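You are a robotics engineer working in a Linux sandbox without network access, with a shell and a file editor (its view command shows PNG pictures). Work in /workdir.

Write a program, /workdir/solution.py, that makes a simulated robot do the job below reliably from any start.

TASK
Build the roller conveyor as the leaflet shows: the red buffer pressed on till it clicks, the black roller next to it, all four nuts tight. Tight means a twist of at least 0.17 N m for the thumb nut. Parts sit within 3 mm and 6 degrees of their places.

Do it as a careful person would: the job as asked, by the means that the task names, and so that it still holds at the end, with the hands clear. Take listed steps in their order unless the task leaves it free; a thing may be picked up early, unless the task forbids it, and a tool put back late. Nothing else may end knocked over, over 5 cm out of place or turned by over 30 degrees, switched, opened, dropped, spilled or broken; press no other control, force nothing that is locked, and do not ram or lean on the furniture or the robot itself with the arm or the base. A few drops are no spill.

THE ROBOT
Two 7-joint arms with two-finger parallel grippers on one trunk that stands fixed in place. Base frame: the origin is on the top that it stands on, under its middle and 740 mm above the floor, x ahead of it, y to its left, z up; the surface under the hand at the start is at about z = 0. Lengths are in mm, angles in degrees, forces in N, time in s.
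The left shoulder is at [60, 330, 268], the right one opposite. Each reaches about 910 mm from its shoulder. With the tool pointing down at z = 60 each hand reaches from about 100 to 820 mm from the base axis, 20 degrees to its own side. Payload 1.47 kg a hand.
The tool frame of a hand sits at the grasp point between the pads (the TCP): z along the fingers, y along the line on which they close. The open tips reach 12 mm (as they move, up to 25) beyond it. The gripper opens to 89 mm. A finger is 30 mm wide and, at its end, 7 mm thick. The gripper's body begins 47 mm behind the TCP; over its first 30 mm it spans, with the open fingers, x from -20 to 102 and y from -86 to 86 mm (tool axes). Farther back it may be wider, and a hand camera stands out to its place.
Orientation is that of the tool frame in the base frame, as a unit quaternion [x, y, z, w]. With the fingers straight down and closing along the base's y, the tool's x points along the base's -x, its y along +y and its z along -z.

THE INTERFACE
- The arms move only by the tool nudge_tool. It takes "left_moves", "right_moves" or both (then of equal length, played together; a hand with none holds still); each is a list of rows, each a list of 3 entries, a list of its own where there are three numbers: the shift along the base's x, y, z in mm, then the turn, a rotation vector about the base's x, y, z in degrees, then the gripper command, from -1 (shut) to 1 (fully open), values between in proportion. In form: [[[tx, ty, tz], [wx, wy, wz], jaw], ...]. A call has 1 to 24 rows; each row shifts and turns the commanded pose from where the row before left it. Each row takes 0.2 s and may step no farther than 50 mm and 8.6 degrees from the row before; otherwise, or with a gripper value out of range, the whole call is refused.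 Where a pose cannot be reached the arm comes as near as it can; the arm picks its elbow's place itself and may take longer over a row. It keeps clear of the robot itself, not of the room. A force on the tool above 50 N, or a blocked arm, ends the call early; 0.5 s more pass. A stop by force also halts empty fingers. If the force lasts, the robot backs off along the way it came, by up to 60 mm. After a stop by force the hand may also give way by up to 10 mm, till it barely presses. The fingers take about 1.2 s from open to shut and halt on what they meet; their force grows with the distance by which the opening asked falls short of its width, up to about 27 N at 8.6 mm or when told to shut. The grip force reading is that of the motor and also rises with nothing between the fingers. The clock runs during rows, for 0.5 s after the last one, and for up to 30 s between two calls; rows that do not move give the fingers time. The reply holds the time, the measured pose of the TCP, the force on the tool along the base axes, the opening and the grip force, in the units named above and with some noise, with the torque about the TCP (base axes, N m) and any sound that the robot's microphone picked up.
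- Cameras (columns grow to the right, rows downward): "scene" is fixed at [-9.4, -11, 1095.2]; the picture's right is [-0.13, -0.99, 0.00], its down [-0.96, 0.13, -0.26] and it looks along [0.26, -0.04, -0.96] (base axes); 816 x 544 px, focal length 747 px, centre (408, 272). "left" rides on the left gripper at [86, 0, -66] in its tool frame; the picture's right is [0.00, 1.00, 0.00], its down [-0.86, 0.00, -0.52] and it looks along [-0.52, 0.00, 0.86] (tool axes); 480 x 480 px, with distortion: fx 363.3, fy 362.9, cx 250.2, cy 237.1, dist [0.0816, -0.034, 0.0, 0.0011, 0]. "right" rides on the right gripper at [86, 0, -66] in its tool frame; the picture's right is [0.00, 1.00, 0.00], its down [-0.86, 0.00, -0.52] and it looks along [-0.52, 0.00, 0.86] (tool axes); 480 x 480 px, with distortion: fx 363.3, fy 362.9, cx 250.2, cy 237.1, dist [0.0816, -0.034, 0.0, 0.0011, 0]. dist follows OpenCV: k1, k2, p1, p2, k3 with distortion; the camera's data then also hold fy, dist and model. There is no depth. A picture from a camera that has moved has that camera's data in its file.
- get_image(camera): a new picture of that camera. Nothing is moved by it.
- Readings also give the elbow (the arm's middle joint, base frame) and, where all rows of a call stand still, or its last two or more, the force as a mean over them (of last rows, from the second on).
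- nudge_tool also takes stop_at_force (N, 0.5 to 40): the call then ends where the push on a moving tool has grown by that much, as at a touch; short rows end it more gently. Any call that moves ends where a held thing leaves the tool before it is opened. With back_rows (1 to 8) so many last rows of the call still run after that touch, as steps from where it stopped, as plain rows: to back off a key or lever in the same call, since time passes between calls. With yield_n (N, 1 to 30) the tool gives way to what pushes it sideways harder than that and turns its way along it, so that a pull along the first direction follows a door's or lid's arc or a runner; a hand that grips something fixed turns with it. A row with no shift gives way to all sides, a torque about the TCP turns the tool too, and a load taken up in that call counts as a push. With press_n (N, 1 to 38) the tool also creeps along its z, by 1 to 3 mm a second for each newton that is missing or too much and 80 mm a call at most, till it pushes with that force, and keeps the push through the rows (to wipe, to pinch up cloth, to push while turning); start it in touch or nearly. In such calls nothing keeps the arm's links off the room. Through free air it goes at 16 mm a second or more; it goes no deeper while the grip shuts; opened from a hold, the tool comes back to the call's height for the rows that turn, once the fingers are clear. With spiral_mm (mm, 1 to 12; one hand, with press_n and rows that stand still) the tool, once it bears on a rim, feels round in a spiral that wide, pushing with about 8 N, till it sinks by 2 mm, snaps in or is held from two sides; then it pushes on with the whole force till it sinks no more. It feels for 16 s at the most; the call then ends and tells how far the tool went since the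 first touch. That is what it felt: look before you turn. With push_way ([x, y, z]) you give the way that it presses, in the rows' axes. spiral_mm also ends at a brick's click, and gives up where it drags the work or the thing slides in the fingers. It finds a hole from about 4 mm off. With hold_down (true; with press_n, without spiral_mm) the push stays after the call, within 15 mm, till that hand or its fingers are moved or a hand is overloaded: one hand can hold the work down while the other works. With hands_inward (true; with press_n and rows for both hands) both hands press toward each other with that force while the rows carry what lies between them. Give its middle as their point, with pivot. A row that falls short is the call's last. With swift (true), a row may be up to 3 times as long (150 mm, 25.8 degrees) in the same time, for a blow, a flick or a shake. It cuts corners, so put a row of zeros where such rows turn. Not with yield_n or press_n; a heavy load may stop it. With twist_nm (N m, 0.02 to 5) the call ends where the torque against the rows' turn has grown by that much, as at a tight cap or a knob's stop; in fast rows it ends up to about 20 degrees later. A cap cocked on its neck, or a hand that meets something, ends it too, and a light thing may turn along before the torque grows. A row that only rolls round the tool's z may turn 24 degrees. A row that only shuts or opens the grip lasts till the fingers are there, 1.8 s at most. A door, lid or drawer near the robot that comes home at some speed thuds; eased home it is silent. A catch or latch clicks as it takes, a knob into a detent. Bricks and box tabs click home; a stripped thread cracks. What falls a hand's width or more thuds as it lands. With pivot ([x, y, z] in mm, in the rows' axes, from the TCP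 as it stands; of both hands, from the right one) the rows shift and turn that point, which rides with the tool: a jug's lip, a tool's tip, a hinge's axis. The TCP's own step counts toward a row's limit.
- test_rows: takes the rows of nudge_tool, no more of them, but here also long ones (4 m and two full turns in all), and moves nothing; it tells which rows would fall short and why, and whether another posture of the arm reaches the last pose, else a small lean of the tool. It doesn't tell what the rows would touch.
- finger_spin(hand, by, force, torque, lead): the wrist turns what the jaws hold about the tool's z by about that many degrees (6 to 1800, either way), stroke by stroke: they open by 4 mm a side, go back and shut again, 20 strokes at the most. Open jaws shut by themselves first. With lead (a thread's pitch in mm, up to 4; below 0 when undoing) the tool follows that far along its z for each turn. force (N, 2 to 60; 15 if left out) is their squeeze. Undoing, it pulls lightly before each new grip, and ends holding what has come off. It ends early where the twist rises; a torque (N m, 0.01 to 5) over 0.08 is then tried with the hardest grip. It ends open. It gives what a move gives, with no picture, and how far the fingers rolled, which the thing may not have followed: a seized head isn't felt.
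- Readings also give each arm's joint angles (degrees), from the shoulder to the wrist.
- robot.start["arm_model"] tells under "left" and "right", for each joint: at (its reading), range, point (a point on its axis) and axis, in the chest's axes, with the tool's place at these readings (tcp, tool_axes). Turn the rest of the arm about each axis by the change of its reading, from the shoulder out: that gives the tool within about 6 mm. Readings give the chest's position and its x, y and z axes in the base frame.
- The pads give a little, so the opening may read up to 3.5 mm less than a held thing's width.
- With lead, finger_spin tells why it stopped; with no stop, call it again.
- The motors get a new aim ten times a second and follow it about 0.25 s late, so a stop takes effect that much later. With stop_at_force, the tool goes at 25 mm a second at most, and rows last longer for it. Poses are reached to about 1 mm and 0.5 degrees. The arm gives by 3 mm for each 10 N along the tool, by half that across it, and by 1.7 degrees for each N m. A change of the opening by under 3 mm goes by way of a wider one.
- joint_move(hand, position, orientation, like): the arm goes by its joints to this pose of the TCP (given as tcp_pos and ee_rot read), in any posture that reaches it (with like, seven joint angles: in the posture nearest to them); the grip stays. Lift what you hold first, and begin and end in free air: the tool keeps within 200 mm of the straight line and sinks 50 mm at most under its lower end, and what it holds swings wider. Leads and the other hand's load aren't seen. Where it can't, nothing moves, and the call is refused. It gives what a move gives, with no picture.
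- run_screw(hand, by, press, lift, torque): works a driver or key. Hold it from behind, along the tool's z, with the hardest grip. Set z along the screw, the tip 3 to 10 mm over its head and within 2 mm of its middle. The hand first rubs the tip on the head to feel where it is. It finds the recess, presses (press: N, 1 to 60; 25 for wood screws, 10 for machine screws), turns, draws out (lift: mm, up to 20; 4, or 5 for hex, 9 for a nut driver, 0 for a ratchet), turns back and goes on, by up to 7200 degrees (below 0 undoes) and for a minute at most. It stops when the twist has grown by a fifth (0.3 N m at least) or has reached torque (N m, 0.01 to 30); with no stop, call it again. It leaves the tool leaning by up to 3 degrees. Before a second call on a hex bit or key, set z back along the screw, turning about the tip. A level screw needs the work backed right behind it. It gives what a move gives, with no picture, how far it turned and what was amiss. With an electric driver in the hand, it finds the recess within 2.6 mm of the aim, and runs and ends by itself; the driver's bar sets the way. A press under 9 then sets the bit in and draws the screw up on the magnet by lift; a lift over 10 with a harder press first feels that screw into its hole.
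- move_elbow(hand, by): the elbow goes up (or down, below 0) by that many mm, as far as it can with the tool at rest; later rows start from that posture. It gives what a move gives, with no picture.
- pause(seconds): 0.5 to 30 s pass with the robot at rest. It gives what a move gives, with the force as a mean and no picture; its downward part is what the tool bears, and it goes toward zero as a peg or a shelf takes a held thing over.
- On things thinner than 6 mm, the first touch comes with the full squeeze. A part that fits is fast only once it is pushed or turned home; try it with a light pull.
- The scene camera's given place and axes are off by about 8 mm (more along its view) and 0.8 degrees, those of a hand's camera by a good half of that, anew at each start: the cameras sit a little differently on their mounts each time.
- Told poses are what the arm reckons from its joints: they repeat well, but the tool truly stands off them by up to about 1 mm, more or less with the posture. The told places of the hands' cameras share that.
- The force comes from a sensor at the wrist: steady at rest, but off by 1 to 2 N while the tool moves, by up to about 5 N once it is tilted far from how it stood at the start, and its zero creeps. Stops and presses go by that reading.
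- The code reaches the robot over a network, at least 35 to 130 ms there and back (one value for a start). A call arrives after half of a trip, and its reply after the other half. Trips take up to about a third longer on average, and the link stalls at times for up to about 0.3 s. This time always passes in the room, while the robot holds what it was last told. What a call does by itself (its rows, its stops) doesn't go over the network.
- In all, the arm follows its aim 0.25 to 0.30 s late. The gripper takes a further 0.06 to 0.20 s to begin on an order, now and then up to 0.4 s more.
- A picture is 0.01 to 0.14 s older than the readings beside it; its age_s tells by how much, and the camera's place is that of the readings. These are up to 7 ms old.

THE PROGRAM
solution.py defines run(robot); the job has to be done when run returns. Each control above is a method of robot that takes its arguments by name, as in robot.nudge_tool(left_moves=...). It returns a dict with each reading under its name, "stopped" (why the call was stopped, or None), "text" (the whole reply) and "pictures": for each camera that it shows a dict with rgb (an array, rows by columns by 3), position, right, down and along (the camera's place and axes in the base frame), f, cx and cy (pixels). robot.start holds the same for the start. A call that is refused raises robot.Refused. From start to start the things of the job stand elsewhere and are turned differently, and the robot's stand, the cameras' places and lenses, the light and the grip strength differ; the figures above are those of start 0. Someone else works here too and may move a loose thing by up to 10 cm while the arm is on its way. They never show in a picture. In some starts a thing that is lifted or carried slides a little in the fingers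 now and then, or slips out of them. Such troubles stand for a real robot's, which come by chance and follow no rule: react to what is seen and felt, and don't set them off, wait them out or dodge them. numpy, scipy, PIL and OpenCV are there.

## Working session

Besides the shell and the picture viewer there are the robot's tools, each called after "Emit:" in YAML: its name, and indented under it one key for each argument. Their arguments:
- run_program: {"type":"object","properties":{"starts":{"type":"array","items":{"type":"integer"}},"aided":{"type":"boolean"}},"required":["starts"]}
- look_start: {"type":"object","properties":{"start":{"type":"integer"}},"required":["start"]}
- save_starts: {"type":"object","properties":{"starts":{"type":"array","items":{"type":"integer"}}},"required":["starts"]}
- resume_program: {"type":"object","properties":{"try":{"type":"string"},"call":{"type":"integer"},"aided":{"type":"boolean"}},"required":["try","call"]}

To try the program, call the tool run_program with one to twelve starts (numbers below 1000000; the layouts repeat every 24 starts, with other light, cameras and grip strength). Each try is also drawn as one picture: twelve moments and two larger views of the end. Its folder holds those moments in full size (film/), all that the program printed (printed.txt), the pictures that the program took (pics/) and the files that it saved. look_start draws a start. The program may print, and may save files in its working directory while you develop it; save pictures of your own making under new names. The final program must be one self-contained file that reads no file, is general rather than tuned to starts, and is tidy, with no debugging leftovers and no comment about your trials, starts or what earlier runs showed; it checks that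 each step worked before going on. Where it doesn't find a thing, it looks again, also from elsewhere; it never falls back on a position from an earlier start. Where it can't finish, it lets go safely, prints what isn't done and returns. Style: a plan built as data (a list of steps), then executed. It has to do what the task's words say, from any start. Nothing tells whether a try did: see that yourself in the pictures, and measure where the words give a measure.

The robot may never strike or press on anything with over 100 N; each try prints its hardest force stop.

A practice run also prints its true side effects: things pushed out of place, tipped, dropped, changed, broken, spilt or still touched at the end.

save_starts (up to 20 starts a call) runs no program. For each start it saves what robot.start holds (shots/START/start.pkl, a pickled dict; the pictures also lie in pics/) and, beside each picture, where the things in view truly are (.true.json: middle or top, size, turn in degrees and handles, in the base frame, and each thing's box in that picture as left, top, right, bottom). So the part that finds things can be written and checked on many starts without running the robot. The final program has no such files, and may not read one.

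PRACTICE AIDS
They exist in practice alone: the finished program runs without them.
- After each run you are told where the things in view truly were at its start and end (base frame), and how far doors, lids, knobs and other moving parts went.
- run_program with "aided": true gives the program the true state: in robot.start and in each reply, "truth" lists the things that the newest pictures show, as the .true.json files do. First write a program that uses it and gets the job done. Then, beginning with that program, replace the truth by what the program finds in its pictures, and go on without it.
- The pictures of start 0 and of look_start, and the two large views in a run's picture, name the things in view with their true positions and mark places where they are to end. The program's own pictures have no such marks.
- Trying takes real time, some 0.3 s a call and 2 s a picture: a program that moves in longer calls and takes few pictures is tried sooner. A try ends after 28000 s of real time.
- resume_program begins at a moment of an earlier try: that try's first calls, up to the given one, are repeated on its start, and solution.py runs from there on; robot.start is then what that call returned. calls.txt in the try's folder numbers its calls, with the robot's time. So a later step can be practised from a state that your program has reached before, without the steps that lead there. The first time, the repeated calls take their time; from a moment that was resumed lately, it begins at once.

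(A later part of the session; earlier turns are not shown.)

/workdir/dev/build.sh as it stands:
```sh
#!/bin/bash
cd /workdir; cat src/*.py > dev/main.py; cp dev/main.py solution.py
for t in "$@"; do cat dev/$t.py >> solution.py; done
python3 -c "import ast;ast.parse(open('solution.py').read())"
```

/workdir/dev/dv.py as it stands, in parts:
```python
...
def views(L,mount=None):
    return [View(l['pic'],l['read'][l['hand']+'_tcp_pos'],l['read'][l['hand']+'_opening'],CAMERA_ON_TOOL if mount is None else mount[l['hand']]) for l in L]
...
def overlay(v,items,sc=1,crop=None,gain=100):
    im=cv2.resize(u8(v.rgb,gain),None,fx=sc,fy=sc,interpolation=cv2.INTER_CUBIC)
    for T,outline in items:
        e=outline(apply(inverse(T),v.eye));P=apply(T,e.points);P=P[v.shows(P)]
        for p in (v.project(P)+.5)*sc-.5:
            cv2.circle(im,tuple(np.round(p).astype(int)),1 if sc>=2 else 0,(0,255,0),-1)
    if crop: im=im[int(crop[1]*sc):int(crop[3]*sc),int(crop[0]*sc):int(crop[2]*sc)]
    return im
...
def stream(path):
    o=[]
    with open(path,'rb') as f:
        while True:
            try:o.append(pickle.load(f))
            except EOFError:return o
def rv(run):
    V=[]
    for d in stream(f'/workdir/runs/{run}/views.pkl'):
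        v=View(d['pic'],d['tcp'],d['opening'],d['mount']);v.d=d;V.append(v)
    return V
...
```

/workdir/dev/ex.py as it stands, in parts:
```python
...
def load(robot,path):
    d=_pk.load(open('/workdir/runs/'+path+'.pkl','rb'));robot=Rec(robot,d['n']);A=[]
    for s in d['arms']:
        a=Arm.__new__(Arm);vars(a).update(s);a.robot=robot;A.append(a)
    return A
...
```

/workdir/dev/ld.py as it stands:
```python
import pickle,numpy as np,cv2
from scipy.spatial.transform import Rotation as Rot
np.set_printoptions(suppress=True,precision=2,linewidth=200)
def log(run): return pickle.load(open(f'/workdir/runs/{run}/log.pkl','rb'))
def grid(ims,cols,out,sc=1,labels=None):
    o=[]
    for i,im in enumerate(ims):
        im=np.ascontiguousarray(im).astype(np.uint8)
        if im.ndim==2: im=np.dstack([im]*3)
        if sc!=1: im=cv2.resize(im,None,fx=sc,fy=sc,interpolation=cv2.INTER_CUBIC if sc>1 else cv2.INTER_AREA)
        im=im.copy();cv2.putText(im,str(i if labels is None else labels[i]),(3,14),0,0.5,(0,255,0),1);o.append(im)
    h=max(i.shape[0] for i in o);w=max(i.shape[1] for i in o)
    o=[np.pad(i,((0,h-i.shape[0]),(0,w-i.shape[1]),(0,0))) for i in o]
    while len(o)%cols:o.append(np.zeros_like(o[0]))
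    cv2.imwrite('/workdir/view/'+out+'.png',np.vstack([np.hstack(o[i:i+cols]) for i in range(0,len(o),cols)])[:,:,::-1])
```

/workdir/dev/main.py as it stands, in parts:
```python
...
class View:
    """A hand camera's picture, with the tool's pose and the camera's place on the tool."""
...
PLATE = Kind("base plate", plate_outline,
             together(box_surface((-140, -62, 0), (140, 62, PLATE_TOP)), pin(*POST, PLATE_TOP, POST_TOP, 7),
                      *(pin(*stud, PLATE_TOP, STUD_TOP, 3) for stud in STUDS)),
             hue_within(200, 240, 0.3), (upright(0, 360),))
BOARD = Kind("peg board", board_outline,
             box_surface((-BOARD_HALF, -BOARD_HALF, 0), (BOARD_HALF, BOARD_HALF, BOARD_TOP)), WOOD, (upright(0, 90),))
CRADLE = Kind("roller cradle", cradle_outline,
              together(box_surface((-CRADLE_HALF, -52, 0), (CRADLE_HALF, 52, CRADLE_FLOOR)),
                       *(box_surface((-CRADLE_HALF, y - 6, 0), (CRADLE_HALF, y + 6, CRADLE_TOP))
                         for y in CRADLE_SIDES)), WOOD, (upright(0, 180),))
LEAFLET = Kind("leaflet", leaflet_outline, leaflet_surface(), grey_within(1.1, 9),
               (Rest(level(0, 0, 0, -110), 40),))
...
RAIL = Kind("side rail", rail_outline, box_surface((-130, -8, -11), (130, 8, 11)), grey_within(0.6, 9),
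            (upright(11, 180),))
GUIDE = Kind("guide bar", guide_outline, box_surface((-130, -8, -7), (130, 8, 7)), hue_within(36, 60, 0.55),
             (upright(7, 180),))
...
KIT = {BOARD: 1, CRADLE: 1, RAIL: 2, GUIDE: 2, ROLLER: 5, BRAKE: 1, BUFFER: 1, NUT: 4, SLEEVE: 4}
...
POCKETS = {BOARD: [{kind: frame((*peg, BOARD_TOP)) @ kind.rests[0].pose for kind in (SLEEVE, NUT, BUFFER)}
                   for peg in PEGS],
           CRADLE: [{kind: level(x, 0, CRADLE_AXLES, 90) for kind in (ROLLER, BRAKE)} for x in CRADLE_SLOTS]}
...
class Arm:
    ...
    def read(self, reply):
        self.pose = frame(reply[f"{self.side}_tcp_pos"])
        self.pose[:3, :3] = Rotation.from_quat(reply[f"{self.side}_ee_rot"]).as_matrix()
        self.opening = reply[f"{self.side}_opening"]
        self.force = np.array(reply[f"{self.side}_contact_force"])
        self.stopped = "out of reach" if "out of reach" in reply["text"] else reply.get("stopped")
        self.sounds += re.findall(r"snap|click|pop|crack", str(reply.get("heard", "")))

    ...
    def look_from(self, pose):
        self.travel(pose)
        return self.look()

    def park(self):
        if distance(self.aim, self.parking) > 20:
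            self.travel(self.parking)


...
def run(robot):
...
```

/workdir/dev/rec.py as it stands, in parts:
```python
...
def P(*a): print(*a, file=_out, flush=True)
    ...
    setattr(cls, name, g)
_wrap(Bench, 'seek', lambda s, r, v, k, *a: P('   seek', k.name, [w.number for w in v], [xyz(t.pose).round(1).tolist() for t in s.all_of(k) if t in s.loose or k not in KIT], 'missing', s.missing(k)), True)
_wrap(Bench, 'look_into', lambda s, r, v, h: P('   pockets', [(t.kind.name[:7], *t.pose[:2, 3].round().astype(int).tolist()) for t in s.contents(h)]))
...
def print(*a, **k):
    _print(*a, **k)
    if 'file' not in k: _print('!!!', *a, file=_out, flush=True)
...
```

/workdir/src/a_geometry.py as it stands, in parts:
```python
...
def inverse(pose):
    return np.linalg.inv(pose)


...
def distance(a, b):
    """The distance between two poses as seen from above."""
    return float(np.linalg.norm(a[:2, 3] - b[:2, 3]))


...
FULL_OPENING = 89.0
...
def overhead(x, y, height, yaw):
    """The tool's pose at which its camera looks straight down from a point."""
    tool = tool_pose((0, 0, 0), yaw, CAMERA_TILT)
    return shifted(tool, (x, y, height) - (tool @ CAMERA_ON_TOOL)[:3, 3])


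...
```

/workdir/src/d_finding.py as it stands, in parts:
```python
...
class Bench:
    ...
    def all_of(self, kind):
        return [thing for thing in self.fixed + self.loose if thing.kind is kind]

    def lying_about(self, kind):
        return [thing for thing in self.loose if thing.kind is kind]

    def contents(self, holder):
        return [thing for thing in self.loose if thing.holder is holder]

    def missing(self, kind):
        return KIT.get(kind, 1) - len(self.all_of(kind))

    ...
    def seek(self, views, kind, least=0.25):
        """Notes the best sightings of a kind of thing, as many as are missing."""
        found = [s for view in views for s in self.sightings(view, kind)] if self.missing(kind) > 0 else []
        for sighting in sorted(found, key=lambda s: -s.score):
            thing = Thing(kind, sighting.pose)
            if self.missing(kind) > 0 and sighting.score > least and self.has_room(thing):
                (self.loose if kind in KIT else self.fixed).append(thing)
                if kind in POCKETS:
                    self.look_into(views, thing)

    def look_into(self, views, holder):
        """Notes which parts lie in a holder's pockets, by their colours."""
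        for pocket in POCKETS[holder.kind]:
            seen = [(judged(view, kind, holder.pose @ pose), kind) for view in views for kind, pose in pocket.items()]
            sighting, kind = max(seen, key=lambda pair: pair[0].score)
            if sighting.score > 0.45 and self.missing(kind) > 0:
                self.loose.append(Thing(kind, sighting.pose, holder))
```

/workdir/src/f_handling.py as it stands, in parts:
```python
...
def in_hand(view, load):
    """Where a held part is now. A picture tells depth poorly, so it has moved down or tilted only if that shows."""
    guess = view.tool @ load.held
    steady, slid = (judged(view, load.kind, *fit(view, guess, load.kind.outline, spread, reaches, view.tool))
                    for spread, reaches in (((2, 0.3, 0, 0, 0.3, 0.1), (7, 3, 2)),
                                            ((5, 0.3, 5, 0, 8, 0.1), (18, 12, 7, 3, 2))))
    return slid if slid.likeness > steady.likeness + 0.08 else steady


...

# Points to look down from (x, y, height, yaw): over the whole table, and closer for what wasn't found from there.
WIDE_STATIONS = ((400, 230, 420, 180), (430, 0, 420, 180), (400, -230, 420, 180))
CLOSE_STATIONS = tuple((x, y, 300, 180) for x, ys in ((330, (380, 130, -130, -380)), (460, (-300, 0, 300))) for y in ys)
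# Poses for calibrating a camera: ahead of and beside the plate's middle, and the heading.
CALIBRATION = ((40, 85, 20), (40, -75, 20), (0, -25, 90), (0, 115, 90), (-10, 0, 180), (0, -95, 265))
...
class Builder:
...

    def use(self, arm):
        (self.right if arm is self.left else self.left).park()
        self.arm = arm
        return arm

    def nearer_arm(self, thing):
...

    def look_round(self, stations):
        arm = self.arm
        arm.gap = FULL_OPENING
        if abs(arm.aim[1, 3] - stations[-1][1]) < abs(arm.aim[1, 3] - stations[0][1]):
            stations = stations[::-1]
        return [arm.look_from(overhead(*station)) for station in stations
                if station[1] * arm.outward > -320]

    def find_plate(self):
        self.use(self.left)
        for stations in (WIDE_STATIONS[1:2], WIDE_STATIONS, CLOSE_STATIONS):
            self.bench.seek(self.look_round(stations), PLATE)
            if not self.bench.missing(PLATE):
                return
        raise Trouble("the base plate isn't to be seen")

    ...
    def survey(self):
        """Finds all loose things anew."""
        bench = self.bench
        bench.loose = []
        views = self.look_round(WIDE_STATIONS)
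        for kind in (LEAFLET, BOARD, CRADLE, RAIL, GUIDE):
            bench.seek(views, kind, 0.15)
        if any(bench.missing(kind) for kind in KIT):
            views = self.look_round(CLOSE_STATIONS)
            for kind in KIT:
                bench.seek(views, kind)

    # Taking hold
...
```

```bash
cd /workdir; cut -c1-230 runs/016_start7/out.txt; head -5 runs/016_start7/calls.txt; tail -2 runs/016_start7/calls.txt | cut -c1-200
```

```text
== 0 find the base plate  call 0 clock 0 wall 0
   seek base plate [0] [[298.8, 42.3, 0.0, -90.1]] missing 0
== 1 calibrate the left camera  call 4 clock 12.0 wall 18
== 2 calibrate the right camera  call 17 clock 36.2 wall 49
== 3 find the parts  call 30 clock 60.3 wall 82
   seek leaflet [13, 14, 15] [[500.7, 45.7, 0.0, -90.1]] missing 0
   pockets [('thumb n', 197, 242), ('thumb n', 174, 289), ('thumb n', 151, 335), ('leg sle', 244, 265), ('red buf', 221, 312), ('thumb n', 197, 359), ('leg sle', 290, 289), ('leg sle', 267, 335)]
   seek peg board [13, 14, 15] [[220.5, 312.0, 0.0, 26.5]] missing 0
   pockets [('steel r', 230, -377), ('steel r', 239, -336), ('steel r', 248, -295), ('black r', 257, -254), ('steel r', 266, -213), ('steel r', 275, -172)]
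   seek roller cradle [13, 14, 15] [[252.4, -274.3, 0.0, 77.7]] missing 0
   seek side rail [13, 14, 15] [[407.3, -164.5, 11.0, 91.7], [456.5, -124.0, 11.0, 91.5]] missing 0
   seek guide bar [13, 14, 15] [[422.5, 251.2, 7.0, 77.6], [482.9, 200.5, 7.0, 89.8]] missing 0
   seek peg board [16, 17, 18, 19, 20, 21] [[220.5, 312.0, 0.0, 26.5]] missing 0
   seek roller cradle [16, 17, 18, 19, 20, 21] [[252.4, -274.3, 0.0, 77.7]] missing 0
   seek side rail [16, 17, 18, 19, 20, 21] [[407.3, -164.5, 11.0, 91.7], [456.5, -124.0, 11.0, 91.5]] missing 0
   seek guide bar [16, 17, 18, 19, 20, 21] [[422.5, 251.2, 7.0, 77.6], [482.9, 200.5, 7.0, 89.8]] missing 0
   seek steel roller [16, 17, 18, 19, 20, 21] [[230.0, -376.9, 18.0, 167.7], [239.0, -335.9, 18.0, 167.7], [247.9, -294.8, 18.0, 167.7], [265.9, -212.8, 18.0, 167.7], [274.8, -171.8, 18.0, 167.7]] missing 0
   seek black roller [16, 17, 18, 19, 20, 21] [[256.9, -253.8, 18.0, 167.7]] missing 0
   seek red buffer [16, 17, 18, 19, 20, 21] [[220.5, 312.0, 25.0, 26.5]] missing 0
   seek thumb nut [16, 17, 18, 19, 20, 21] [[197.2, 242.3, 17.0, 26.5], [174.0, 288.8, 17.0, 26.5], [150.8, 335.3, 17.0, 26.5], [197.3, 358.6, 17.0, 26.5]] missing 0
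   seek leg sleeve [16, 17, 18, 19, 20, 21] [[243.7, 265.5, 24.0, 26.5], [290.3, 288.7, 24.0, 26.5], [267.1, 335.2, 24.0, 26.5]] missing 1
== 4 leg sleeve 1 of 4  call 48 clock 100.4 wall 147
   grasp ('leg sleeve', array([243.74, 265.48,  45.  , 116.5 ]), 0.0)
   v22 refit leg sleeve [244.23 264.01  24.    26.5 ] d [ 0.5 -1.5] [0.93 0.96 1.  ]
   hold [244.3 264.6  45.7 116.5] 17.9 [-0.5 -0.1 -0.2]
   v23 held [ 0.51 -0.   21.7 ] -> [-0.59  0.35 22.69] [ 0.    1.53 -0.  ] [0.67 0.99 1.  ] 17.9
   lower True off [ 0.3   0.45 -0.77] -0.05 F [-0.7  0.3  0.5] goal [349.5  161.45  45.67 119.95]
   v24 refit leg sleeve [349.17 162.03  23.    29.95] d [ 0.6 -0.3] [0.78 0.88 1.  ]
== 5 leg sleeve 2 of 4  call 67 clock 137.8 wall 202
   grasp ('leg sleeve', array([290.27, 288.68,  45.  , 116.5 ]), 0.0)
   v25 refit leg sleeve [290.95 287.5   24.    26.5 ] d [ 0.7 -1.2] [0.89 0.96 1.  ]
   hold [290.5  286.9   45.2  116.66] 17.9 [-0.4 -0.5 -0.2]
   v26 held [-0.24 -0.   21.2 ] -> [ 0.15  0.37 21.2 ] [ 0.   -0.77  0.  ] [0.8  0.89 1.  ] 17.9
   lower True off [ 0.37 -0.32  0.3 ] 0.26 F [-0.5 -0.6 -0.1] goal [348.63 -73.18  44.2  104.95]
   v27 refit leg sleeve [348.57 -73.3   23.    14.75] d [0.2 0.4] [0.73 0.83 1.  ]
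== 6 leg sleeve 3 of 4  call 85 clock 168.8 wall 254
   grasp ('leg sleeve', array([267.07, 335.22,  45.  , 116.5 ]), 0.0)
   v28 refit leg sleeve [267.38 333.94  24.    26.5 ] d [ 0.3 -1.3] [0.92 0.93 1.  ]
   hold [266.9  334.6   45.1  116.24] 17.9 [-0.9 -0.4  0.2]
   v29 held [ 0.76 -0.   21.1 ] -> [ 0.71  0.39 21.1 ] [-0.   -0.84  0.  ] [0.78 0.97 0.97] 17.9
   lower True off [0.37 0.03 0.01] -0.05 F [-0.9 -0.7  0.3] goal [256.43 163.47  44.09 119.95]
   v30 refit leg sleeve [256.87 162.74  23.    29.94] d [0.3 0.3] [0.73 0.8  1.  ]
== 7 leg sleeve 4 of 4  call 101 clock 196.2 wall 300
!!! leg sleeve 4 of 4: no leg sleeve is to be seen
   seek leaflet [31, 32, 33] [[500.7, 45.7, 0.0, -90.1]] missing 0
   pockets [('thumb n', 197, 242), ('thumb n', 174, 289), ('red buf', 221, 312), ('thumb n', 197, 358), ('leg sle', 244, 382)]
   seek peg board [31, 32, 33] [[220.6, 312.0, 0.0, 26.7]] missing 0
   pockets [('steel r', 231, -377), ('steel r', 240, -336), ('steel r', 249, -295), ('black r', 258, -254), ('steel r', 267, -213), ('steel r', 276, -172)]
   seek roller cradle [31, 32, 33] [[253.3, -274.6, 0.0, 77.8]] missing 0
   seek side rail [31, 32, 33] [[408.0, -164.6, 11.0, 91.7], [457.1, -124.1, 11.0, 91.6]] missing 0
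   seek guide bar [31, 32, 33] [[483.1, 200.6, 7.0, 90.0], [422.8, 251.3, 7.0, 77.6]] missing 0
   seek peg board [34, 35, 36, 37, 38, 39] [[220.6, 312.0, 0.0, 26.7]] missing 0
   seek roller cradle [34, 35, 36, 37, 38, 39] [[253.3, -274.6, 0.0, 77.8]] missing 0
   seek side rail [34, 35, 36, 37, 38, 39] [[408.0, -164.6, 11.0, 91.7], [457.1, -124.1, 11.0, 91.6]] missing 0
   seek guide bar [34, 35, 36, 37, 38, 39] [[483.1, 200.6, 7.0, 90.0], [422.8, 251.3, 7.0, 77.6]] missing 0
   seek steel roller [34, 35, 36, 37, 38, 39] [[231.1, -377.2, 18.0, 167.8], [240.0, -336.1, 18.0, 167.8], [248.9, -295.1, 18.0, 167.8], [266.7, -213.0, 18.0, 167.8], [275.6, -172.0, 18.0, 167.8]] missing 0
   seek black roller [34, 35, 36, 37, 38, 39] [[257.8, -254.0, 18.0, 167.8]] missing 0
   seek red buffer [34, 35, 36, 37, 38, 39] [[220.6, 312.0, 25.0, 26.7]] missing 0
   seek thumb nut [34, 35, 36, 37, 38, 39] [[197.4, 242.2, 17.0, 26.7], [174.1, 288.6, 17.0, 26.7], [197.2, 358.4, 17.0, 26.7]] missing 1
   seek leg sleeve [34, 35, 36, 37, 38, 39] [[243.7, 381.8, 24.0, 26.7]] missing 0
   grasp ('leg sleeve', array([243.71, 381.78,  45.  , 116.66]), 0.0)
   v40 refit leg sleeve [243.99 380.56  24.    26.66] d [ 0.3 -1.2] [0.85 0.96 1.  ]
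   hold [243.8  381.    44.6  116.66] 17.9 [-0.9 -0.4  0.5]
   v41 held [ 0.57 -0.   20.6 ] -> [ 0.31  0.39 20.6 ] [-0.   -0.81  0.  ] [0.64 1.   0.97] 17.3
   lower True off [ 0.79 -0.21  0.11] 0.31 F [-0.7 -0.6  0.8] goal [256.41 -72.89  43.59 119.95]
   v42 refit leg sleeve [256.93 -73.86  23.    29.34] d [ 0.5 -0.3] [0.78 0.8  1.  ]
== 8 side rail 1 of 2  call 136 clock 266.9 wall 419
   grasp ('side rail', array([456.05, -84.13,  29.  , -88.43]), 0.0)
   v43 refit side rail [ 456.45 -124.87   11.     91.44] d [-0.7 -0.8] [0.96 0.89 1.  ]
   hold [455.4  -84.6   29.5  -88.54] 16.0 [-0.3  0.  -0.1]
   v44 held [-40.28  -0.    18.5 ] -> [-40.46   0.06  18.5 ] [-0.    0.1   0.05] [0.83 0.86 0.61] 16.0
   lower True off [-0.04  0.76 -0.23] 0.09 F [-0.3  1.7  3. ] goal [348.74  85.54  67.43 -90.09]
   v45 refit side rail [348.88  45.64  49.    89.93] d [0.1 0.6] [0.8 0.9 1. ]
!!! The conveyor is built.
END clock 303.4 wall 478
1 4.9 s nudge_tool
2 10.3 s nudge_tool
3 12.0 s nudge_tool
4 12.1 s get_image
5 20.2 s nudge_tool
154 298.8 s get_image
155 303.4 s nudge_tool
```

```bash
cd /workdir/dev && cat > sh.py <<'E'
# usage: sh.py run v1 v2 ... [-s scale] [-c cols]  (draws recorded fits)
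from dv import *
import sys
a=sys.argv[1:];opt={'-s':0.7,'-c':3}
for k in opt:
    if k in a:i=a.index(k);opt[k]=float(a[i+1]);del a[i:i+2]
K={k.name:k for k in (*KIT,PLATE,LEAFLET)};ims=[];lab=[];run=None
for x in a:
    if 'start' in x:run=x;D=stream(f'/workdir/runs/{run}/views.pkl');L=stream(f'/workdir/runs/{run}/looks.pkl');continue
    d=D[int(x)];v=View(d['pic'],d['tcp'],d['opening'],d['mount'])
    ims.append(overlay(v,[(l['pose'],K[l['kind']].outline) for l in L if l['view']==int(x)],opt['-s'],None,100));lab.append(run.split('start')[1]+':'+x)
grid(ims,int(opt['-c']),'a',1,lab)
E
python3 sh.py 016_start7 13 14 15 16 17 31 32 33 34; grep -c test_rows ../runs/016_start7/calls.txt; python3 -c "
from dv import *
C=stream('/workdir/runs/016_start7/calls.pkl');print(C[-1][2]['n'],len(C))
t=0
for n,k,r in C[47:68]:print(r['n'],n,len(k.get('left_moves',k.get('right_moves',[]))),r.get('clock'),round(r['wall'],1))"
```

```text
5
155 155
48 get_image 0 None 1.4
49 nudge_tool 19 107.3 7.4
50 test_rows 3 None 1.6
51 nudge_tool 13 112.0 3.6
52 get_image 0 None 1.1
53 nudge_tool 12 115.2 2.9
54 nudge_tool 1 116.5 2.7
55 nudge_tool 5 118.2 2.4
56 nudge_tool 12 121.7 5.2
57 get_image 0 None 1.6
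58 nudge_tool 4 123.4 2.2
59 nudge_tool 4 124.9 2.1
60 nudge_tool 4 126.3 2.0
61 nudge_tool 4 127.8 2.4
62 nudge_tool 7 129.9 2.8
63 nudge_tool 14 133.4 6.1
64 nudge_tool 3 134.8 2.0
65 nudge_tool 1 136.1 1.3
66 nudge_tool 5 137.8 1.6
67 get_image 0 None 1.6
68 test_rows 4 None 1.0
```

View /workdir/view/a.png

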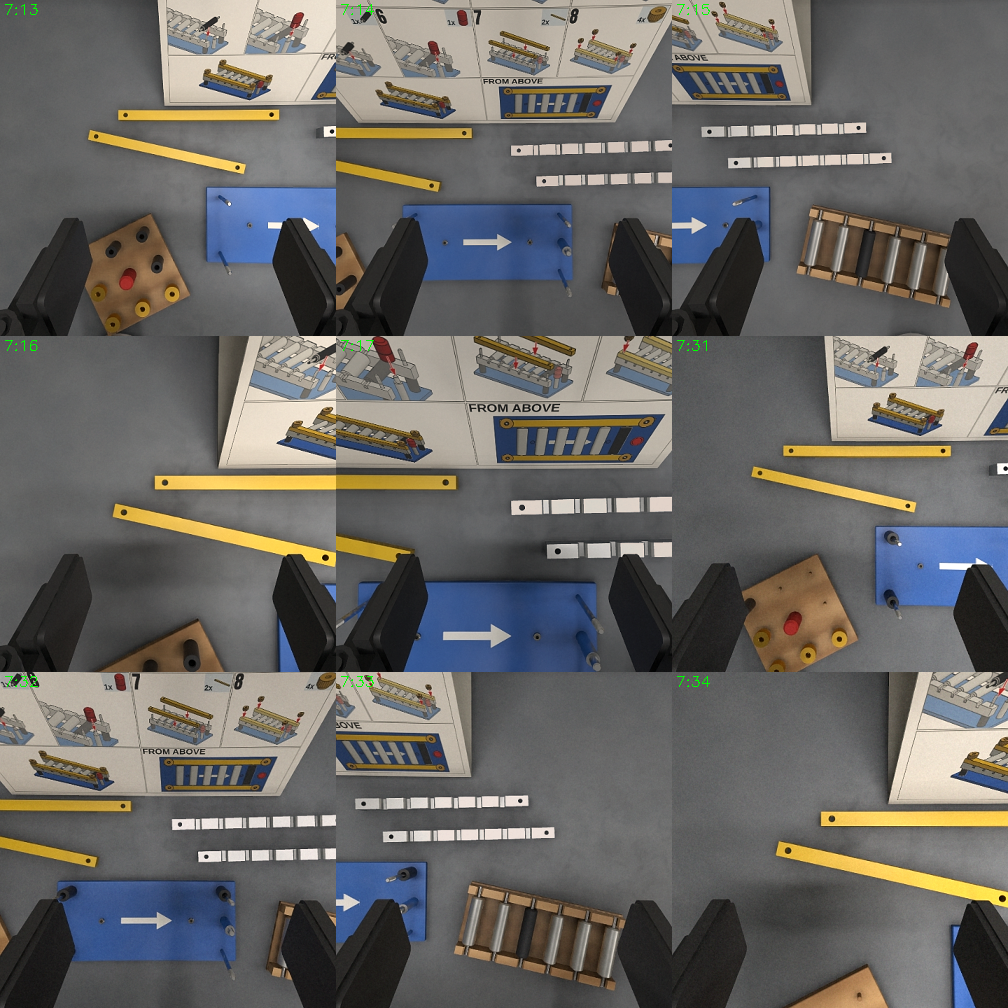

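```bash
cd /workdir && python3 - <<'E'
p='src/f_handling.py';s=open(p).read()
a=s.index("# Points to look down from");b=s.index("# Poses for calibrating")
s=s[:a]+'''# Points (x, y, height) to look down from: over the whole table, and closer for what wasn't found from there.
WIDE_STATIONS = ((275, 240, 420), (330, 30, 420), (275, -240, 420))
CLOSE_STATIONS = tuple((310, y, 300) for y in (450, 280, 100, -100, -280, -450))
'''+s[b:]
a=s.index("    def look_round");b=s.index("    def find_plate")
s=s[:a]+'''    def look_down(self, x, y, height):
        arm = self.arm if y * self.arm.outward > -250 else self.use(self.other_arm())
        arm.gap = FULL_OPENING
        return arm.look_from(overhead(x, y, height, 180))

    def look_round(self, stations):
        return [self.look_down(*station) for station in stations[::self.arm.outward]]

'''+s[b:]
s=s.replace('''    def use(self, arm):
        (self.right if arm is self.left else self.left).park()
        self.arm = arm
        return arm
''','''    def other_arm(self):
        return self.right if self.arm is self.left else self.left

    def use(self, arm):
        self.arm = arm
        self.other_arm().park()
        return arm
''')
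s=s.replace('''        if any(bench.missing(kind) for kind in KIT):
            views = self.look_round(CLOSE_STATIONS)
            for kind in KIT:
                bench.seek(views, kind)
''','''        if any(bench.missing(kind) for kind in KIT):
            views = self.look_round(CLOSE_STATIONS)
            for kind in KIT:
                bench.seek(views, kind)
''')
s=s.replace('''        arm.gap = FULL_OPENING
        view = arm.look_from(overhead(expected[0, 3] + 70, expected[1, 3], 330, 180))
''','''        view = self.look_down(max(expected[0, 3], 290), expected[1, 3], 350)
''')
s=s.replace('''    return slid if slid.likeness > steady.likeness + 0.08 else steady''','''    change = inverse(view.tool) @ slid.pose - load.held
    has_slid = abs(change[2, 3]) > 2 or abs(change[0, 3]) > 3 or np.abs(change[:3, :3]).max() > 0.03
    return slid if has_slid and slid.likeness > steady.likeness + 0.05 else steady''')
open(p,'w').write(s)
p='src/d_finding.py';s=open(p).read()
s=s.replace('''                (self.loose if kind in KIT else self.fixed).append(thing)
                if kind in POCKETS:
                    self.look_into(views, thing)
''','''                (self.loose if kind in KIT else self.fixed).append(thing)
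        if kind in POCKETS:
            for holder in self.all_of(kind):
                self.look_into(views, holder)
''')
s=s.replace('''            if sighting.score > 0.45 and self.missing(kind) > 0:
''','''            taken = any(distance(thing.pose, sighting.pose) < 10 for thing in self.contents(holder))
            if sighting.score > 0.45 and self.missing(kind) > 0 and not taken:
''')
open(p,'w').write(s)
p='dev/rec.py';s=open(p).read()
s=s.replace("lambda s, r, v, k, *a: P('   seek'","lambda s, r, v, k, *a: (len(v) < 4 or s.missing(k) or any(t.holder is None and k not in (BOARD, CRADLE, RAIL, GUIDE) for t in s.lying_about(k))) and P('   seek'")
open(p,'w').write(s)
E
echo "dict()" > dev/config.txt; dev/build.sh rec
```

```text
(no output)
```

Emit:
run_program:
  starts: [31,42,26,37,34,44]

```text
start 31: the program ran to its end; ended at 639 s after 380 calls; force stops 0; side effects: none; picture: runs/017_start31/film.png
truly, at the start (base frame, mm): leg sleeve middle [244.0, 265.0, 24.0], turned -63.0 degrees; leg sleeve middle [244.0, 381.0, 24.0], turned -63.0 degrees; leg sleeve middle [267.0, 334.0, 24.0], turned -63.0 degrees; leg sleeve middle [290.0, 288.0, 24.0], turned -63.0 degrees; side rail middle [407.0, -165.0, 11.0], turned -88.0 degrees; guide bar middle [422.0, 251.0, 7.0], turned -102.0 degrees; side rail middle [456.0, -125.0, 11.0], turned -88.0 degrees; guide bar middle [482.0, 200.0, 7.0], turned -90.0 degrees; steel roller middle [276.0, -171.0, 18.0], turned -102.0 degrees; steel roller middle [267.0, -212.0, 18.0], turned -102.0 degrees; steel roller middle [249.0, -294.0, 18.0], turned -102.0 degrees; steel roller middle [240.0, -336.0, 18.0], turned -102.0 degrees; steel roller middle [231.0, -377.0, 18.0], turned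 -102.0 degrees; brake roller middle [258.0, -253.0, 18.0], turned -102.0 degrees; thumb nut middle [151.0, 334.0, 17.0], turned -63.0 degrees; thumb nut middle [174.0, 288.0, 17.0], turned -63.0 degrees
truly, at the end (base frame, mm): leg sleeve middle [256.0, -72.0, 23.0], turned -60.0 degrees; leg sleeve middle [257.0, 163.0, 23.0], turned -60.0 degrees; leg sleeve middle [348.0, -72.0, 23.0], turned -75.0 degrees; side rail middle [256.0, 46.0, 49.0], turned -90.0 degrees; guide bar middle [349.0, 45.0, 67.0], turned -90.0 degrees; side rail middle [348.0, 46.0, 49.0], turned -90.0 degrees; steel roller middle [302.0, 28.0, 54.0], turned -90.0 degrees; steel roller middle [302.0, 64.0, 54.0], turned -90.0 degrees; steel roller middle [302.0, -8.0, 54.0], turned -90.0 degrees; brake roller middle [302.0, -44.0, 54.0], turned -90.0 degrees; thumb nut middle [242.0, 386.0, 17.0], turned -62.0 degrees; thumb nut middle [267.0, 341.0, 17.0], turned -62.0 degrees; thumb nut middle [292.0, 295.0, 17.0], turned -62.0 degrees; thumb nut middle [288.0, 411.0, 17.0], turned -61.0 degrees; end buffer middle [302.0, -77.0, 66.0], turned -72.0 degrees; peg board middle [313.0, 365.0, 9.0], turned -62.0 degrees
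roller cradle back in its place: the black roller isn't where it was
black roller 1 of 1: the black roller isn't where it was
guide bar 2 of 2: the fingers can't get at the guide bar
guide bar 2 of 2: the fingers can't get at the guide bar
guide bar 2 of 2: the fingers can't get at the guide bar
guide bar 2 of 2: the fingers can't get at the guide bar
Not done: guide bar 2 of 2; thumb nut 1 on its stud; thumb nut 1 tight; thumb nut 2 on its stud; thumb nut 2 tight; thumb nut 3 on its stud; thumb nut 3 tight; thumb nut 4 on its stud; thumb nut 4 tight; peg board back in its place

start 42: the program ran to its end; ended at 626 s after 350 calls; force stops 0; side effects: none; picture: runs/017_start42/film.png
truly, at the start (base frame, mm): leg sleeve middle [217.0, 239.0, 24.0], turned -86.0 degrees; leg sleeve middle [261.0, 346.0, 24.0], turned -86.0 degrees; leg sleeve middle [265.0, 294.0, 24.0], turned -86.0 degrees; leg sleeve middle [269.0, 242.0, 24.0], turned -86.0 degrees; side rail middle [416.0, -83.0, 11.0], turned -87.0 degrees; guide bar middle [405.0, 268.0, 7.0], turned -87.0 degrees; side rail middle [460.0, -76.0, 11.0], turned -90.0 degrees; guide bar middle [464.0, 208.0, 7.0], turned -89.0 degrees; steel roller middle [274.0, -156.0, 18.0], turned -113.0 degrees; steel roller middle [258.0, -194.0, 18.0], turned -113.0 degrees; steel roller middle [226.0, -272.0, 18.0], turned -113.0 degrees; steel roller middle [210.0, -311.0, 18.0], turned -113.0 degrees; steel roller middle [193.0, -349.0, 18.0], turned -113.0 degrees; brake roller middle [242.0, -233.0, 18.0], turned -113.0 degrees; thumb nut middle [158.0, 338.0, 17.0], turned -86.0 degrees; thumb nut middle [162.0, 286.0, 17.0], turned -86.0 degrees
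truly, at the end (base frame, mm): leg sleeve middle [348.0, 163.0, 23.0], turned -92.0 degrees; leg sleeve middle [257.0, -73.0, 23.0], turned -80.0 degrees; leg sleeve middle [256.0, 163.0, 23.0], turned -92.0 degrees; leg sleeve middle [348.0, -73.0, 23.0], turned -95.0 degrees; side rail middle [257.0, 46.0, 49.0], turned -90.0 degrees; guide bar middle [405.0, 268.0, 7.0], turned -87.0 degrees; side rail middle [348.0, 46.0, 49.0], turned -90.0 degrees; guide bar middle [348.0, 45.0, 67.0], turned -90.0 degrees; steel roller middle [303.0, 100.0, 54.0], turned 90.0 degrees; steel roller middle [302.0, 136.0, 54.0], turned 90.0 degrees; steel roller middle [303.0, -8.0, 54.0], turned 90.0 degrees; steel roller middle [302.0, 28.0, 54.0], turned 90.0 degrees; steel roller middle [302.0, 63.0, 54.0], turned 90.0 degrees; brake roller middle [302.0, -45.0, 54.0], turned 90.0 degrees; thumb nut middle [257.0, 339.0, 17.0], turned -86.0 degrees; thumb nut middle [261.0, 287.0, 17.0], turned -86.0 degrees
guide bar 2 of 2: the fingers can't get at the guide bar
guide bar 2 of 2: the fingers can't get at the guide bar
guide bar 2 of 2: the fingers can't get at the guide bar
guide bar 2 of 2: the fingers can't get at the guide bar
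Not done: guide bar 2 of 2; thumb nut 1 on its stud; thumb nut 1 tight; thumb nut 2 on its stud; thumb nut 2 tight; thumb nut 3 on its stud; thumb nut 3 tight; thumb nut 4 on its stud; thumb nut 4 tight; peg board back in its place

start 26: the program ran to its end; ended at 393 s after 206 calls; force stops 0; side effects: none; picture: runs/017_start26/film.png
truly, at the start (base frame, mm): leg sleeve middle [295.0, 289.0, 24.0], turned -76.0 degrees; leg sleeve middle [319.0, 403.0, 24.0], turned -76.0 degrees; leg sleeve middle [332.0, 352.0, 24.0], turned -76.0 degrees; leg sleeve middle [345.0, 302.0, 24.0], turned -76.0 degrees; side rail middle [390.0, -144.0, 11.0], turned -90.0 degrees; guide bar middle [414.0, 191.0, 7.0], turned -91.0 degrees; side rail middle [465.0, -76.0, 11.0], turned -89.0 degrees; guide bar middle [482.0, 200.0, 7.0], turned -90.0 degrees; steel roller middle [227.0, -148.0, 18.0], turned -104.0 degrees; steel roller middle [217.0, -189.0, 18.0], turned -104.0 degrees; steel roller middle [196.0, -270.0, 18.0], turned -104.0 degrees; steel roller middle [186.0, -311.0, 18.0], turned -104.0 degrees; steel roller middle [176.0, -352.0, 18.0], turned -104.0 degrees; brake roller middle [207.0, -229.0, 18.0], turned -104.0 degrees; thumb nut middle [218.0, 377.0, 17.0], turned -76.0 degrees; thumb nut middle [231.0, 326.0, 17.0], turned -76.0 degrees
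truly, at the end (base frame, mm): leg sleeve middle [348.0, 164.0, 23.0], turned -75.0 degrees; leg sleeve middle [256.0, -73.0, 23.0], turned -90.0 degrees; leg sleeve middle [256.0, 164.0, 23.0], turned -75.0 degrees; leg sleeve middle [348.0, -73.0, 23.0], turned -75.0 degrees; side rail middle [256.0, 45.0, 49.0], turned -90.0 degrees; guide bar middle [414.0, 191.0, 7.0], turned -91.0 degrees; side rail middle [347.0, 45.0, 49.0], turned -90.0 degrees; guide bar middle [482.0, 200.0, 7.0], turned -90.0 degrees; steel roller middle [302.0, 100.0, 54.0], turned -90.0 degrees; steel roller middle [302.0, 135.0, 54.0], turned -90.0 degrees; steel roller middle [196.0, -270.0, 18.0], turned -104.0 degrees; steel roller middle [186.0, -311.0, 18.0], turned -104.0 degrees; steel roller middle [176.0, -352.0, 18.0], turned -104.0 degrees; brake roller middle [207.0, -229.0, 18.0], turned -104.0 degrees; thumb nut middle [218.0, 377.0, 17.0], turned -76.0 degrees; thumb nut middle [231.0, 326.0, 17.0], turned -76.0 degrees
steel roller 3 of 5: the roller cradle offers no hold
steel roller 3 of 5: the roller cradle offers no hold
steel roller 3 of 5: the roller cradle offers no hold
steel roller 3 of 5: the roller cradle offers no hold
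Not done: steel roller 3 of 5; steel roller 4 of 5; steel roller 5 of 5; roller cradle back in its place; black roller 1 of 1; red buffer 1 of 1; red buffer pressed till it clicks; guide bar 1 of 2; guide bar 2 of 2; thumb nut 1 on its stud; thumb nut 1 tight; thumb nut 2 on its stud; thumb nut 2 tight; thumb nut 3 on its stud; thumb nut 3 tight; thumb nut 4 on its stud; thumb nut 4 tight; peg board back in its place

start 37: the program ran to its end; ended at 1288 s after 623 calls; force stops 0; side effects: none; picture: runs/017_start37/film.png
truly, at the start (base frame, mm): leg sleeve middle [291.0, 295.0, 24.0], turned -64.0 degrees; leg sleeve middle [292.0, 411.0, 24.0], turned -64.0 degrees; leg sleeve middle [315.0, 364.0, 24.0], turned -64.0 degrees; leg sleeve middle [338.0, 317.0, 24.0], turned -64.0 degrees; side rail middle [402.0, -87.0, 11.0], turned -93.0 degrees; guide bar middle [415.0, 271.0, 7.0], turned -86.0 degrees; side rail middle [471.0, -118.0, 11.0], turned -89.0 degrees; guide bar middle [470.0, 178.0, 7.0], turned -88.0 degrees; steel roller middle [268.0, -177.0, 18.0], turned -106.0 degrees; steel roller middle [257.0, -218.0, 18.0], turned -106.0 degrees; steel roller middle [234.0, -299.0, 18.0], turned -106.0 degrees; steel roller middle [223.0, -339.0, 18.0], turned -106.0 degrees; steel roller middle [211.0, -379.0, 18.0], turned -106.0 degrees; brake roller middle [245.0, -258.0, 18.0], turned -106.0 degrees; thumb nut middle [199.0, 366.0, 17.0], turned -64.0 degrees; thumb nut middle [221.0, 319.0, 17.0], turned -64.0 degrees
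truly, at the end (base frame, mm): leg sleeve middle [348.0, 163.0, 23.0], turned -60.0 degrees; leg sleeve middle [256.0, -73.0, 23.0], turned -60.0 degrees; leg sleeve middle [256.0, 163.0, 23.0], turned -60.0 degrees; leg sleeve middle [348.0, -73.0, 23.0], turned -75.0 degrees; side rail middle [348.0, 45.0, 49.0], turned -90.0 degrees; guide bar middle [348.0, 44.0, 67.0], turned -90.0 degrees; side rail middle [256.0, 45.0, 49.0], turned -90.0 degrees; guide bar middle [255.0, 45.0, 67.0], turned -90.0 degrees; steel roller middle [302.0, 100.0, 54.0], turned -90.0 degrees; steel roller middle [302.0, 136.0, 54.0], turned -90.0 degrees; steel roller middle [302.0, 64.0, 54.0], turned -90.0 degrees; steel roller middle [303.0, -9.0, 54.0], turned -90.0 degrees; steel roller middle [301.0, 27.0, 54.0], turned -90.0 degrees; brake roller middle [303.0, -45.0, 54.0], turned -90.0 degrees; thumb nut middle [256.0, -73.0, 82.0], turned -91.0 degrees; thumb nut middle [256.0, 163.0, 82.0], turned -82.0 degrees
steel roller 2 of 5: the right arm was stopped (stopped in row 1 (right hand): the held thing left the tool; the commanded pose is now the measured one)
steel roller 3 of 5: the roller cradle didn't slide as it should
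steel roller 4 of 5: the steel roller isn't where it was
steel roller 4 of 5: the steel roller isn't where it was
steel roller 4 of 5: the steel roller isn't where it was
thumb nut 2 tight: the left arm was stopped (out of reach)
thumb nut 2 tight: the left arm was stopped (out of reach)
thumb nut 2 tight: the left arm was stopped (out of reach)
The conveyor is built.

start 34: the program ran to its end; ended at 571 s after 325 calls; force stops 0; side effects: none; picture: runs/017_start34/film.png
truly, at the start (base frame, mm): leg sleeve middle [251.0, 276.0, 24.0], turned -122.0 degrees; leg sleeve middle [350.0, 336.0, 24.0], turned -122.0 degrees; leg sleeve middle [323.0, 292.0, 24.0], turned -122.0 degrees; leg sleeve middle [295.0, 248.0, 24.0], turned -122.0 degrees; side rail middle [369.0, -171.0, 11.0], turned -104.0 degrees; guide bar middle [435.0, 235.0, 7.0], turned -88.0 degrees; side rail middle [461.0, -94.0, 11.0], turned -88.0 degrees; guide bar middle [482.0, 200.0, 7.0], turned -90.0 degrees; steel roller middle [241.0, -167.0, 18.0], turned -95.0 degrees; steel roller middle [237.0, -209.0, 18.0], turned -95.0 degrees; steel roller middle [230.0, -293.0, 18.0], turned -95.0 degrees; steel roller middle [226.0, -334.0, 18.0], turned -95.0 degrees; steel roller middle [222.0, -376.0, 18.0], turned -95.0 degrees; brake roller middle [233.0, -251.0, 18.0], turned -95.0 degrees; thumb nut middle [262.0, 391.0, 17.0], turned -122.0 degrees; thumb nut middle [235.0, 347.0, 17.0], turned -122.0 degrees
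truly, at the end (base frame, mm): leg sleeve middle [348.0, -74.0, 23.0], turned -90.0 degrees; leg sleeve middle [255.0, -73.0, 23.0], turned -135.0 degrees; leg sleeve middle [256.0, 163.0, 23.0], turned -120.0 degrees; leg sleeve middle [347.0, 163.0, 23.0], turned -120.0 degrees; side rail middle [349.0, 45.0, 49.0], turned -90.0 degrees; guide bar middle [383.0, 49.0, 8.0], turned -90.0 degrees; side rail middle [256.0, 45.0, 49.0], turned -90.0 degrees; guide bar middle [482.0, 200.0, 7.0], turned -90.0 degrees; steel roller middle [302.0, 99.0, 54.0], turned -90.0 degrees; steel roller middle [301.0, 136.0, 54.0], turned -90.0 degrees; steel roller middle [301.0, -9.0, 54.0], turned -90.0 degrees; steel roller middle [302.0, 27.0, 54.0], turned -90.0 degrees; steel roller middle [302.0, 63.0, 54.0], turned -90.0 degrees; brake roller middle [302.0, -45.0, 54.0], turned -90.0 degrees; thumb nut middle [262.0, 391.0, 17.0], turned -122.0 degrees; thumb nut middle [235.0, 347.0, 17.0], turned -122.0 degrees
guide bar 1 of 2: the guide bar sits askew in the fingers
guide bar 1 of 2: the left arm was stopped (stopped in row 11 (left hand): the held thing left the tool; the commanded pose is now the measured one)
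guide bar 1 of 2: the fingers can't get at the guide bar
guide bar 1 of 2: the fingers can't get at the guide bar
Not done: guide bar 1 of 2; guide bar 2 of 2; thumb nut 1 on its stud; thumb nut 1 tight; thumb nut 2 on its stud; thumb nut 2 tight; thumb nut 3 on its stud; thumb nut 3 tight; thumb nut 4 on its stud; thumb nut 4 tight; peg board back in its place

start 44: the program ran to its end; ended at 288 s after 140 calls; force stops 0; side effects: none; picture: runs/017_start44/film.png
truly, at the start (base frame, mm): leg sleeve middle [244.0, 282.0, 24.0], turned -87.0 degrees; leg sleeve middle [290.0, 389.0, 24.0], turned -87.0 degrees; leg sleeve middle [293.0, 337.0, 24.0], turned -87.0 degrees; leg sleeve middle [296.0, 285.0, 24.0], turned -87.0 degrees; side rail middle [398.0, -118.0, 11.0], turned -96.0 degrees; guide bar middle [405.0, 248.0, 7.0], turned -89.0 degrees; side rail middle [448.0, -91.0, 11.0], turned -91.0 degrees; guide bar middle [474.0, 224.0, 7.0], turned -94.0 degrees; steel roller middle [236.0, -164.0, 18.0], turned -101.0 degrees; steel roller middle [228.0, -205.0, 18.0], turned -101.0 degrees; steel roller middle [212.0, -288.0, 18.0], turned -101.0 degrees; steel roller middle [204.0, -329.0, 18.0], turned -101.0 degrees; steel roller middle [195.0, -370.0, 18.0], turned -101.0 degrees; brake roller middle [220.0, -246.0, 18.0], turned -101.0 degrees; thumb nut middle [186.0, 383.0, 17.0], turned -87.0 degrees; thumb nut middle [189.0, 331.0, 17.0], turned -87.0 degrees
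truly, at the end (base frame, mm): leg sleeve middle [348.0, 163.0, 23.0], turned -96.0 degrees; leg sleeve middle [257.0, -73.0, 23.0], turned -80.0 degrees; leg sleeve middle [257.0, 163.0, 23.0], turned -100.0 degrees; leg sleeve middle [348.0, -72.0, 23.0], turned -98.0 degrees; side rail middle [398.0, -118.0, 11.0], turned -96.0 degrees; guide bar middle [405.0, 248.0, 7.0], turned -89.0 degrees; side rail middle [483.0, -151.0, 11.0], turned -90.0 degrees; guide bar middle [474.0, 224.0, 7.0], turned -94.0 degrees; steel roller middle [236.0, -164.0, 18.0], turned -101.0 degrees; steel roller middle [228.0, -205.0, 18.0], turned -101.0 degrees; steel roller middle [212.0, -288.0, 18.0], turned -101.0 degrees; steel roller middle [204.0, -329.0, 18.0], turned -101.0 degrees; steel roller middle [195.0, -370.0, 18.0], turned -101.0 degrees; brake roller middle [220.0, -246.0, 18.0], turned -101.0 degrees; thumb nut middle [186.0, 383.0, 17.0], turned -87.0 degrees; thumb nut middle [189.0, 331.0, 17.0], turned -87.0 degrees
side rail 1 of 2: the side rail isn't where it was
side rail 1 of 2: the right arm was stopped (stopped in row 10 (right hand): the force on the tool changed by as much as was asked; the commanded pose now lies on the row's line, as far along as the tool got)
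side rail 1 of 2: the right arm was stopped (stopped in row 11 (right hand): the force on the tool changed by as much as was asked; the commanded pose now lies on the row's line, as far along as the tool got)
side rail 1 of 2: the right arm was stopped (stopped in row 6 (right hand): the arm was blocked (arm near the robot's body); the commanded pose is now the measured one)
Not done: side rail 1 of 2; side rail 2 of 2; steel roller 1 of 5; steel roller 2 of 5; steel roller 3 of 5; steel roller 4 of 5; steel roller 5 of 5; roller cradle back in its place; black roller 1 of 1; red buffer 1 of 1; red buffer pressed till it clicks; guide bar 1 of 2; guide bar 2 of 2; thumb nut 1 on its stud; thumb nut 1 tight; thumb nut 2 on its stud; thumb nut 2 tight; thumb nut 3 on its stud; thumb nut 3 tight; thumb nut 4 on its stud; thumb nut 4 tight; peg board back in its place
```

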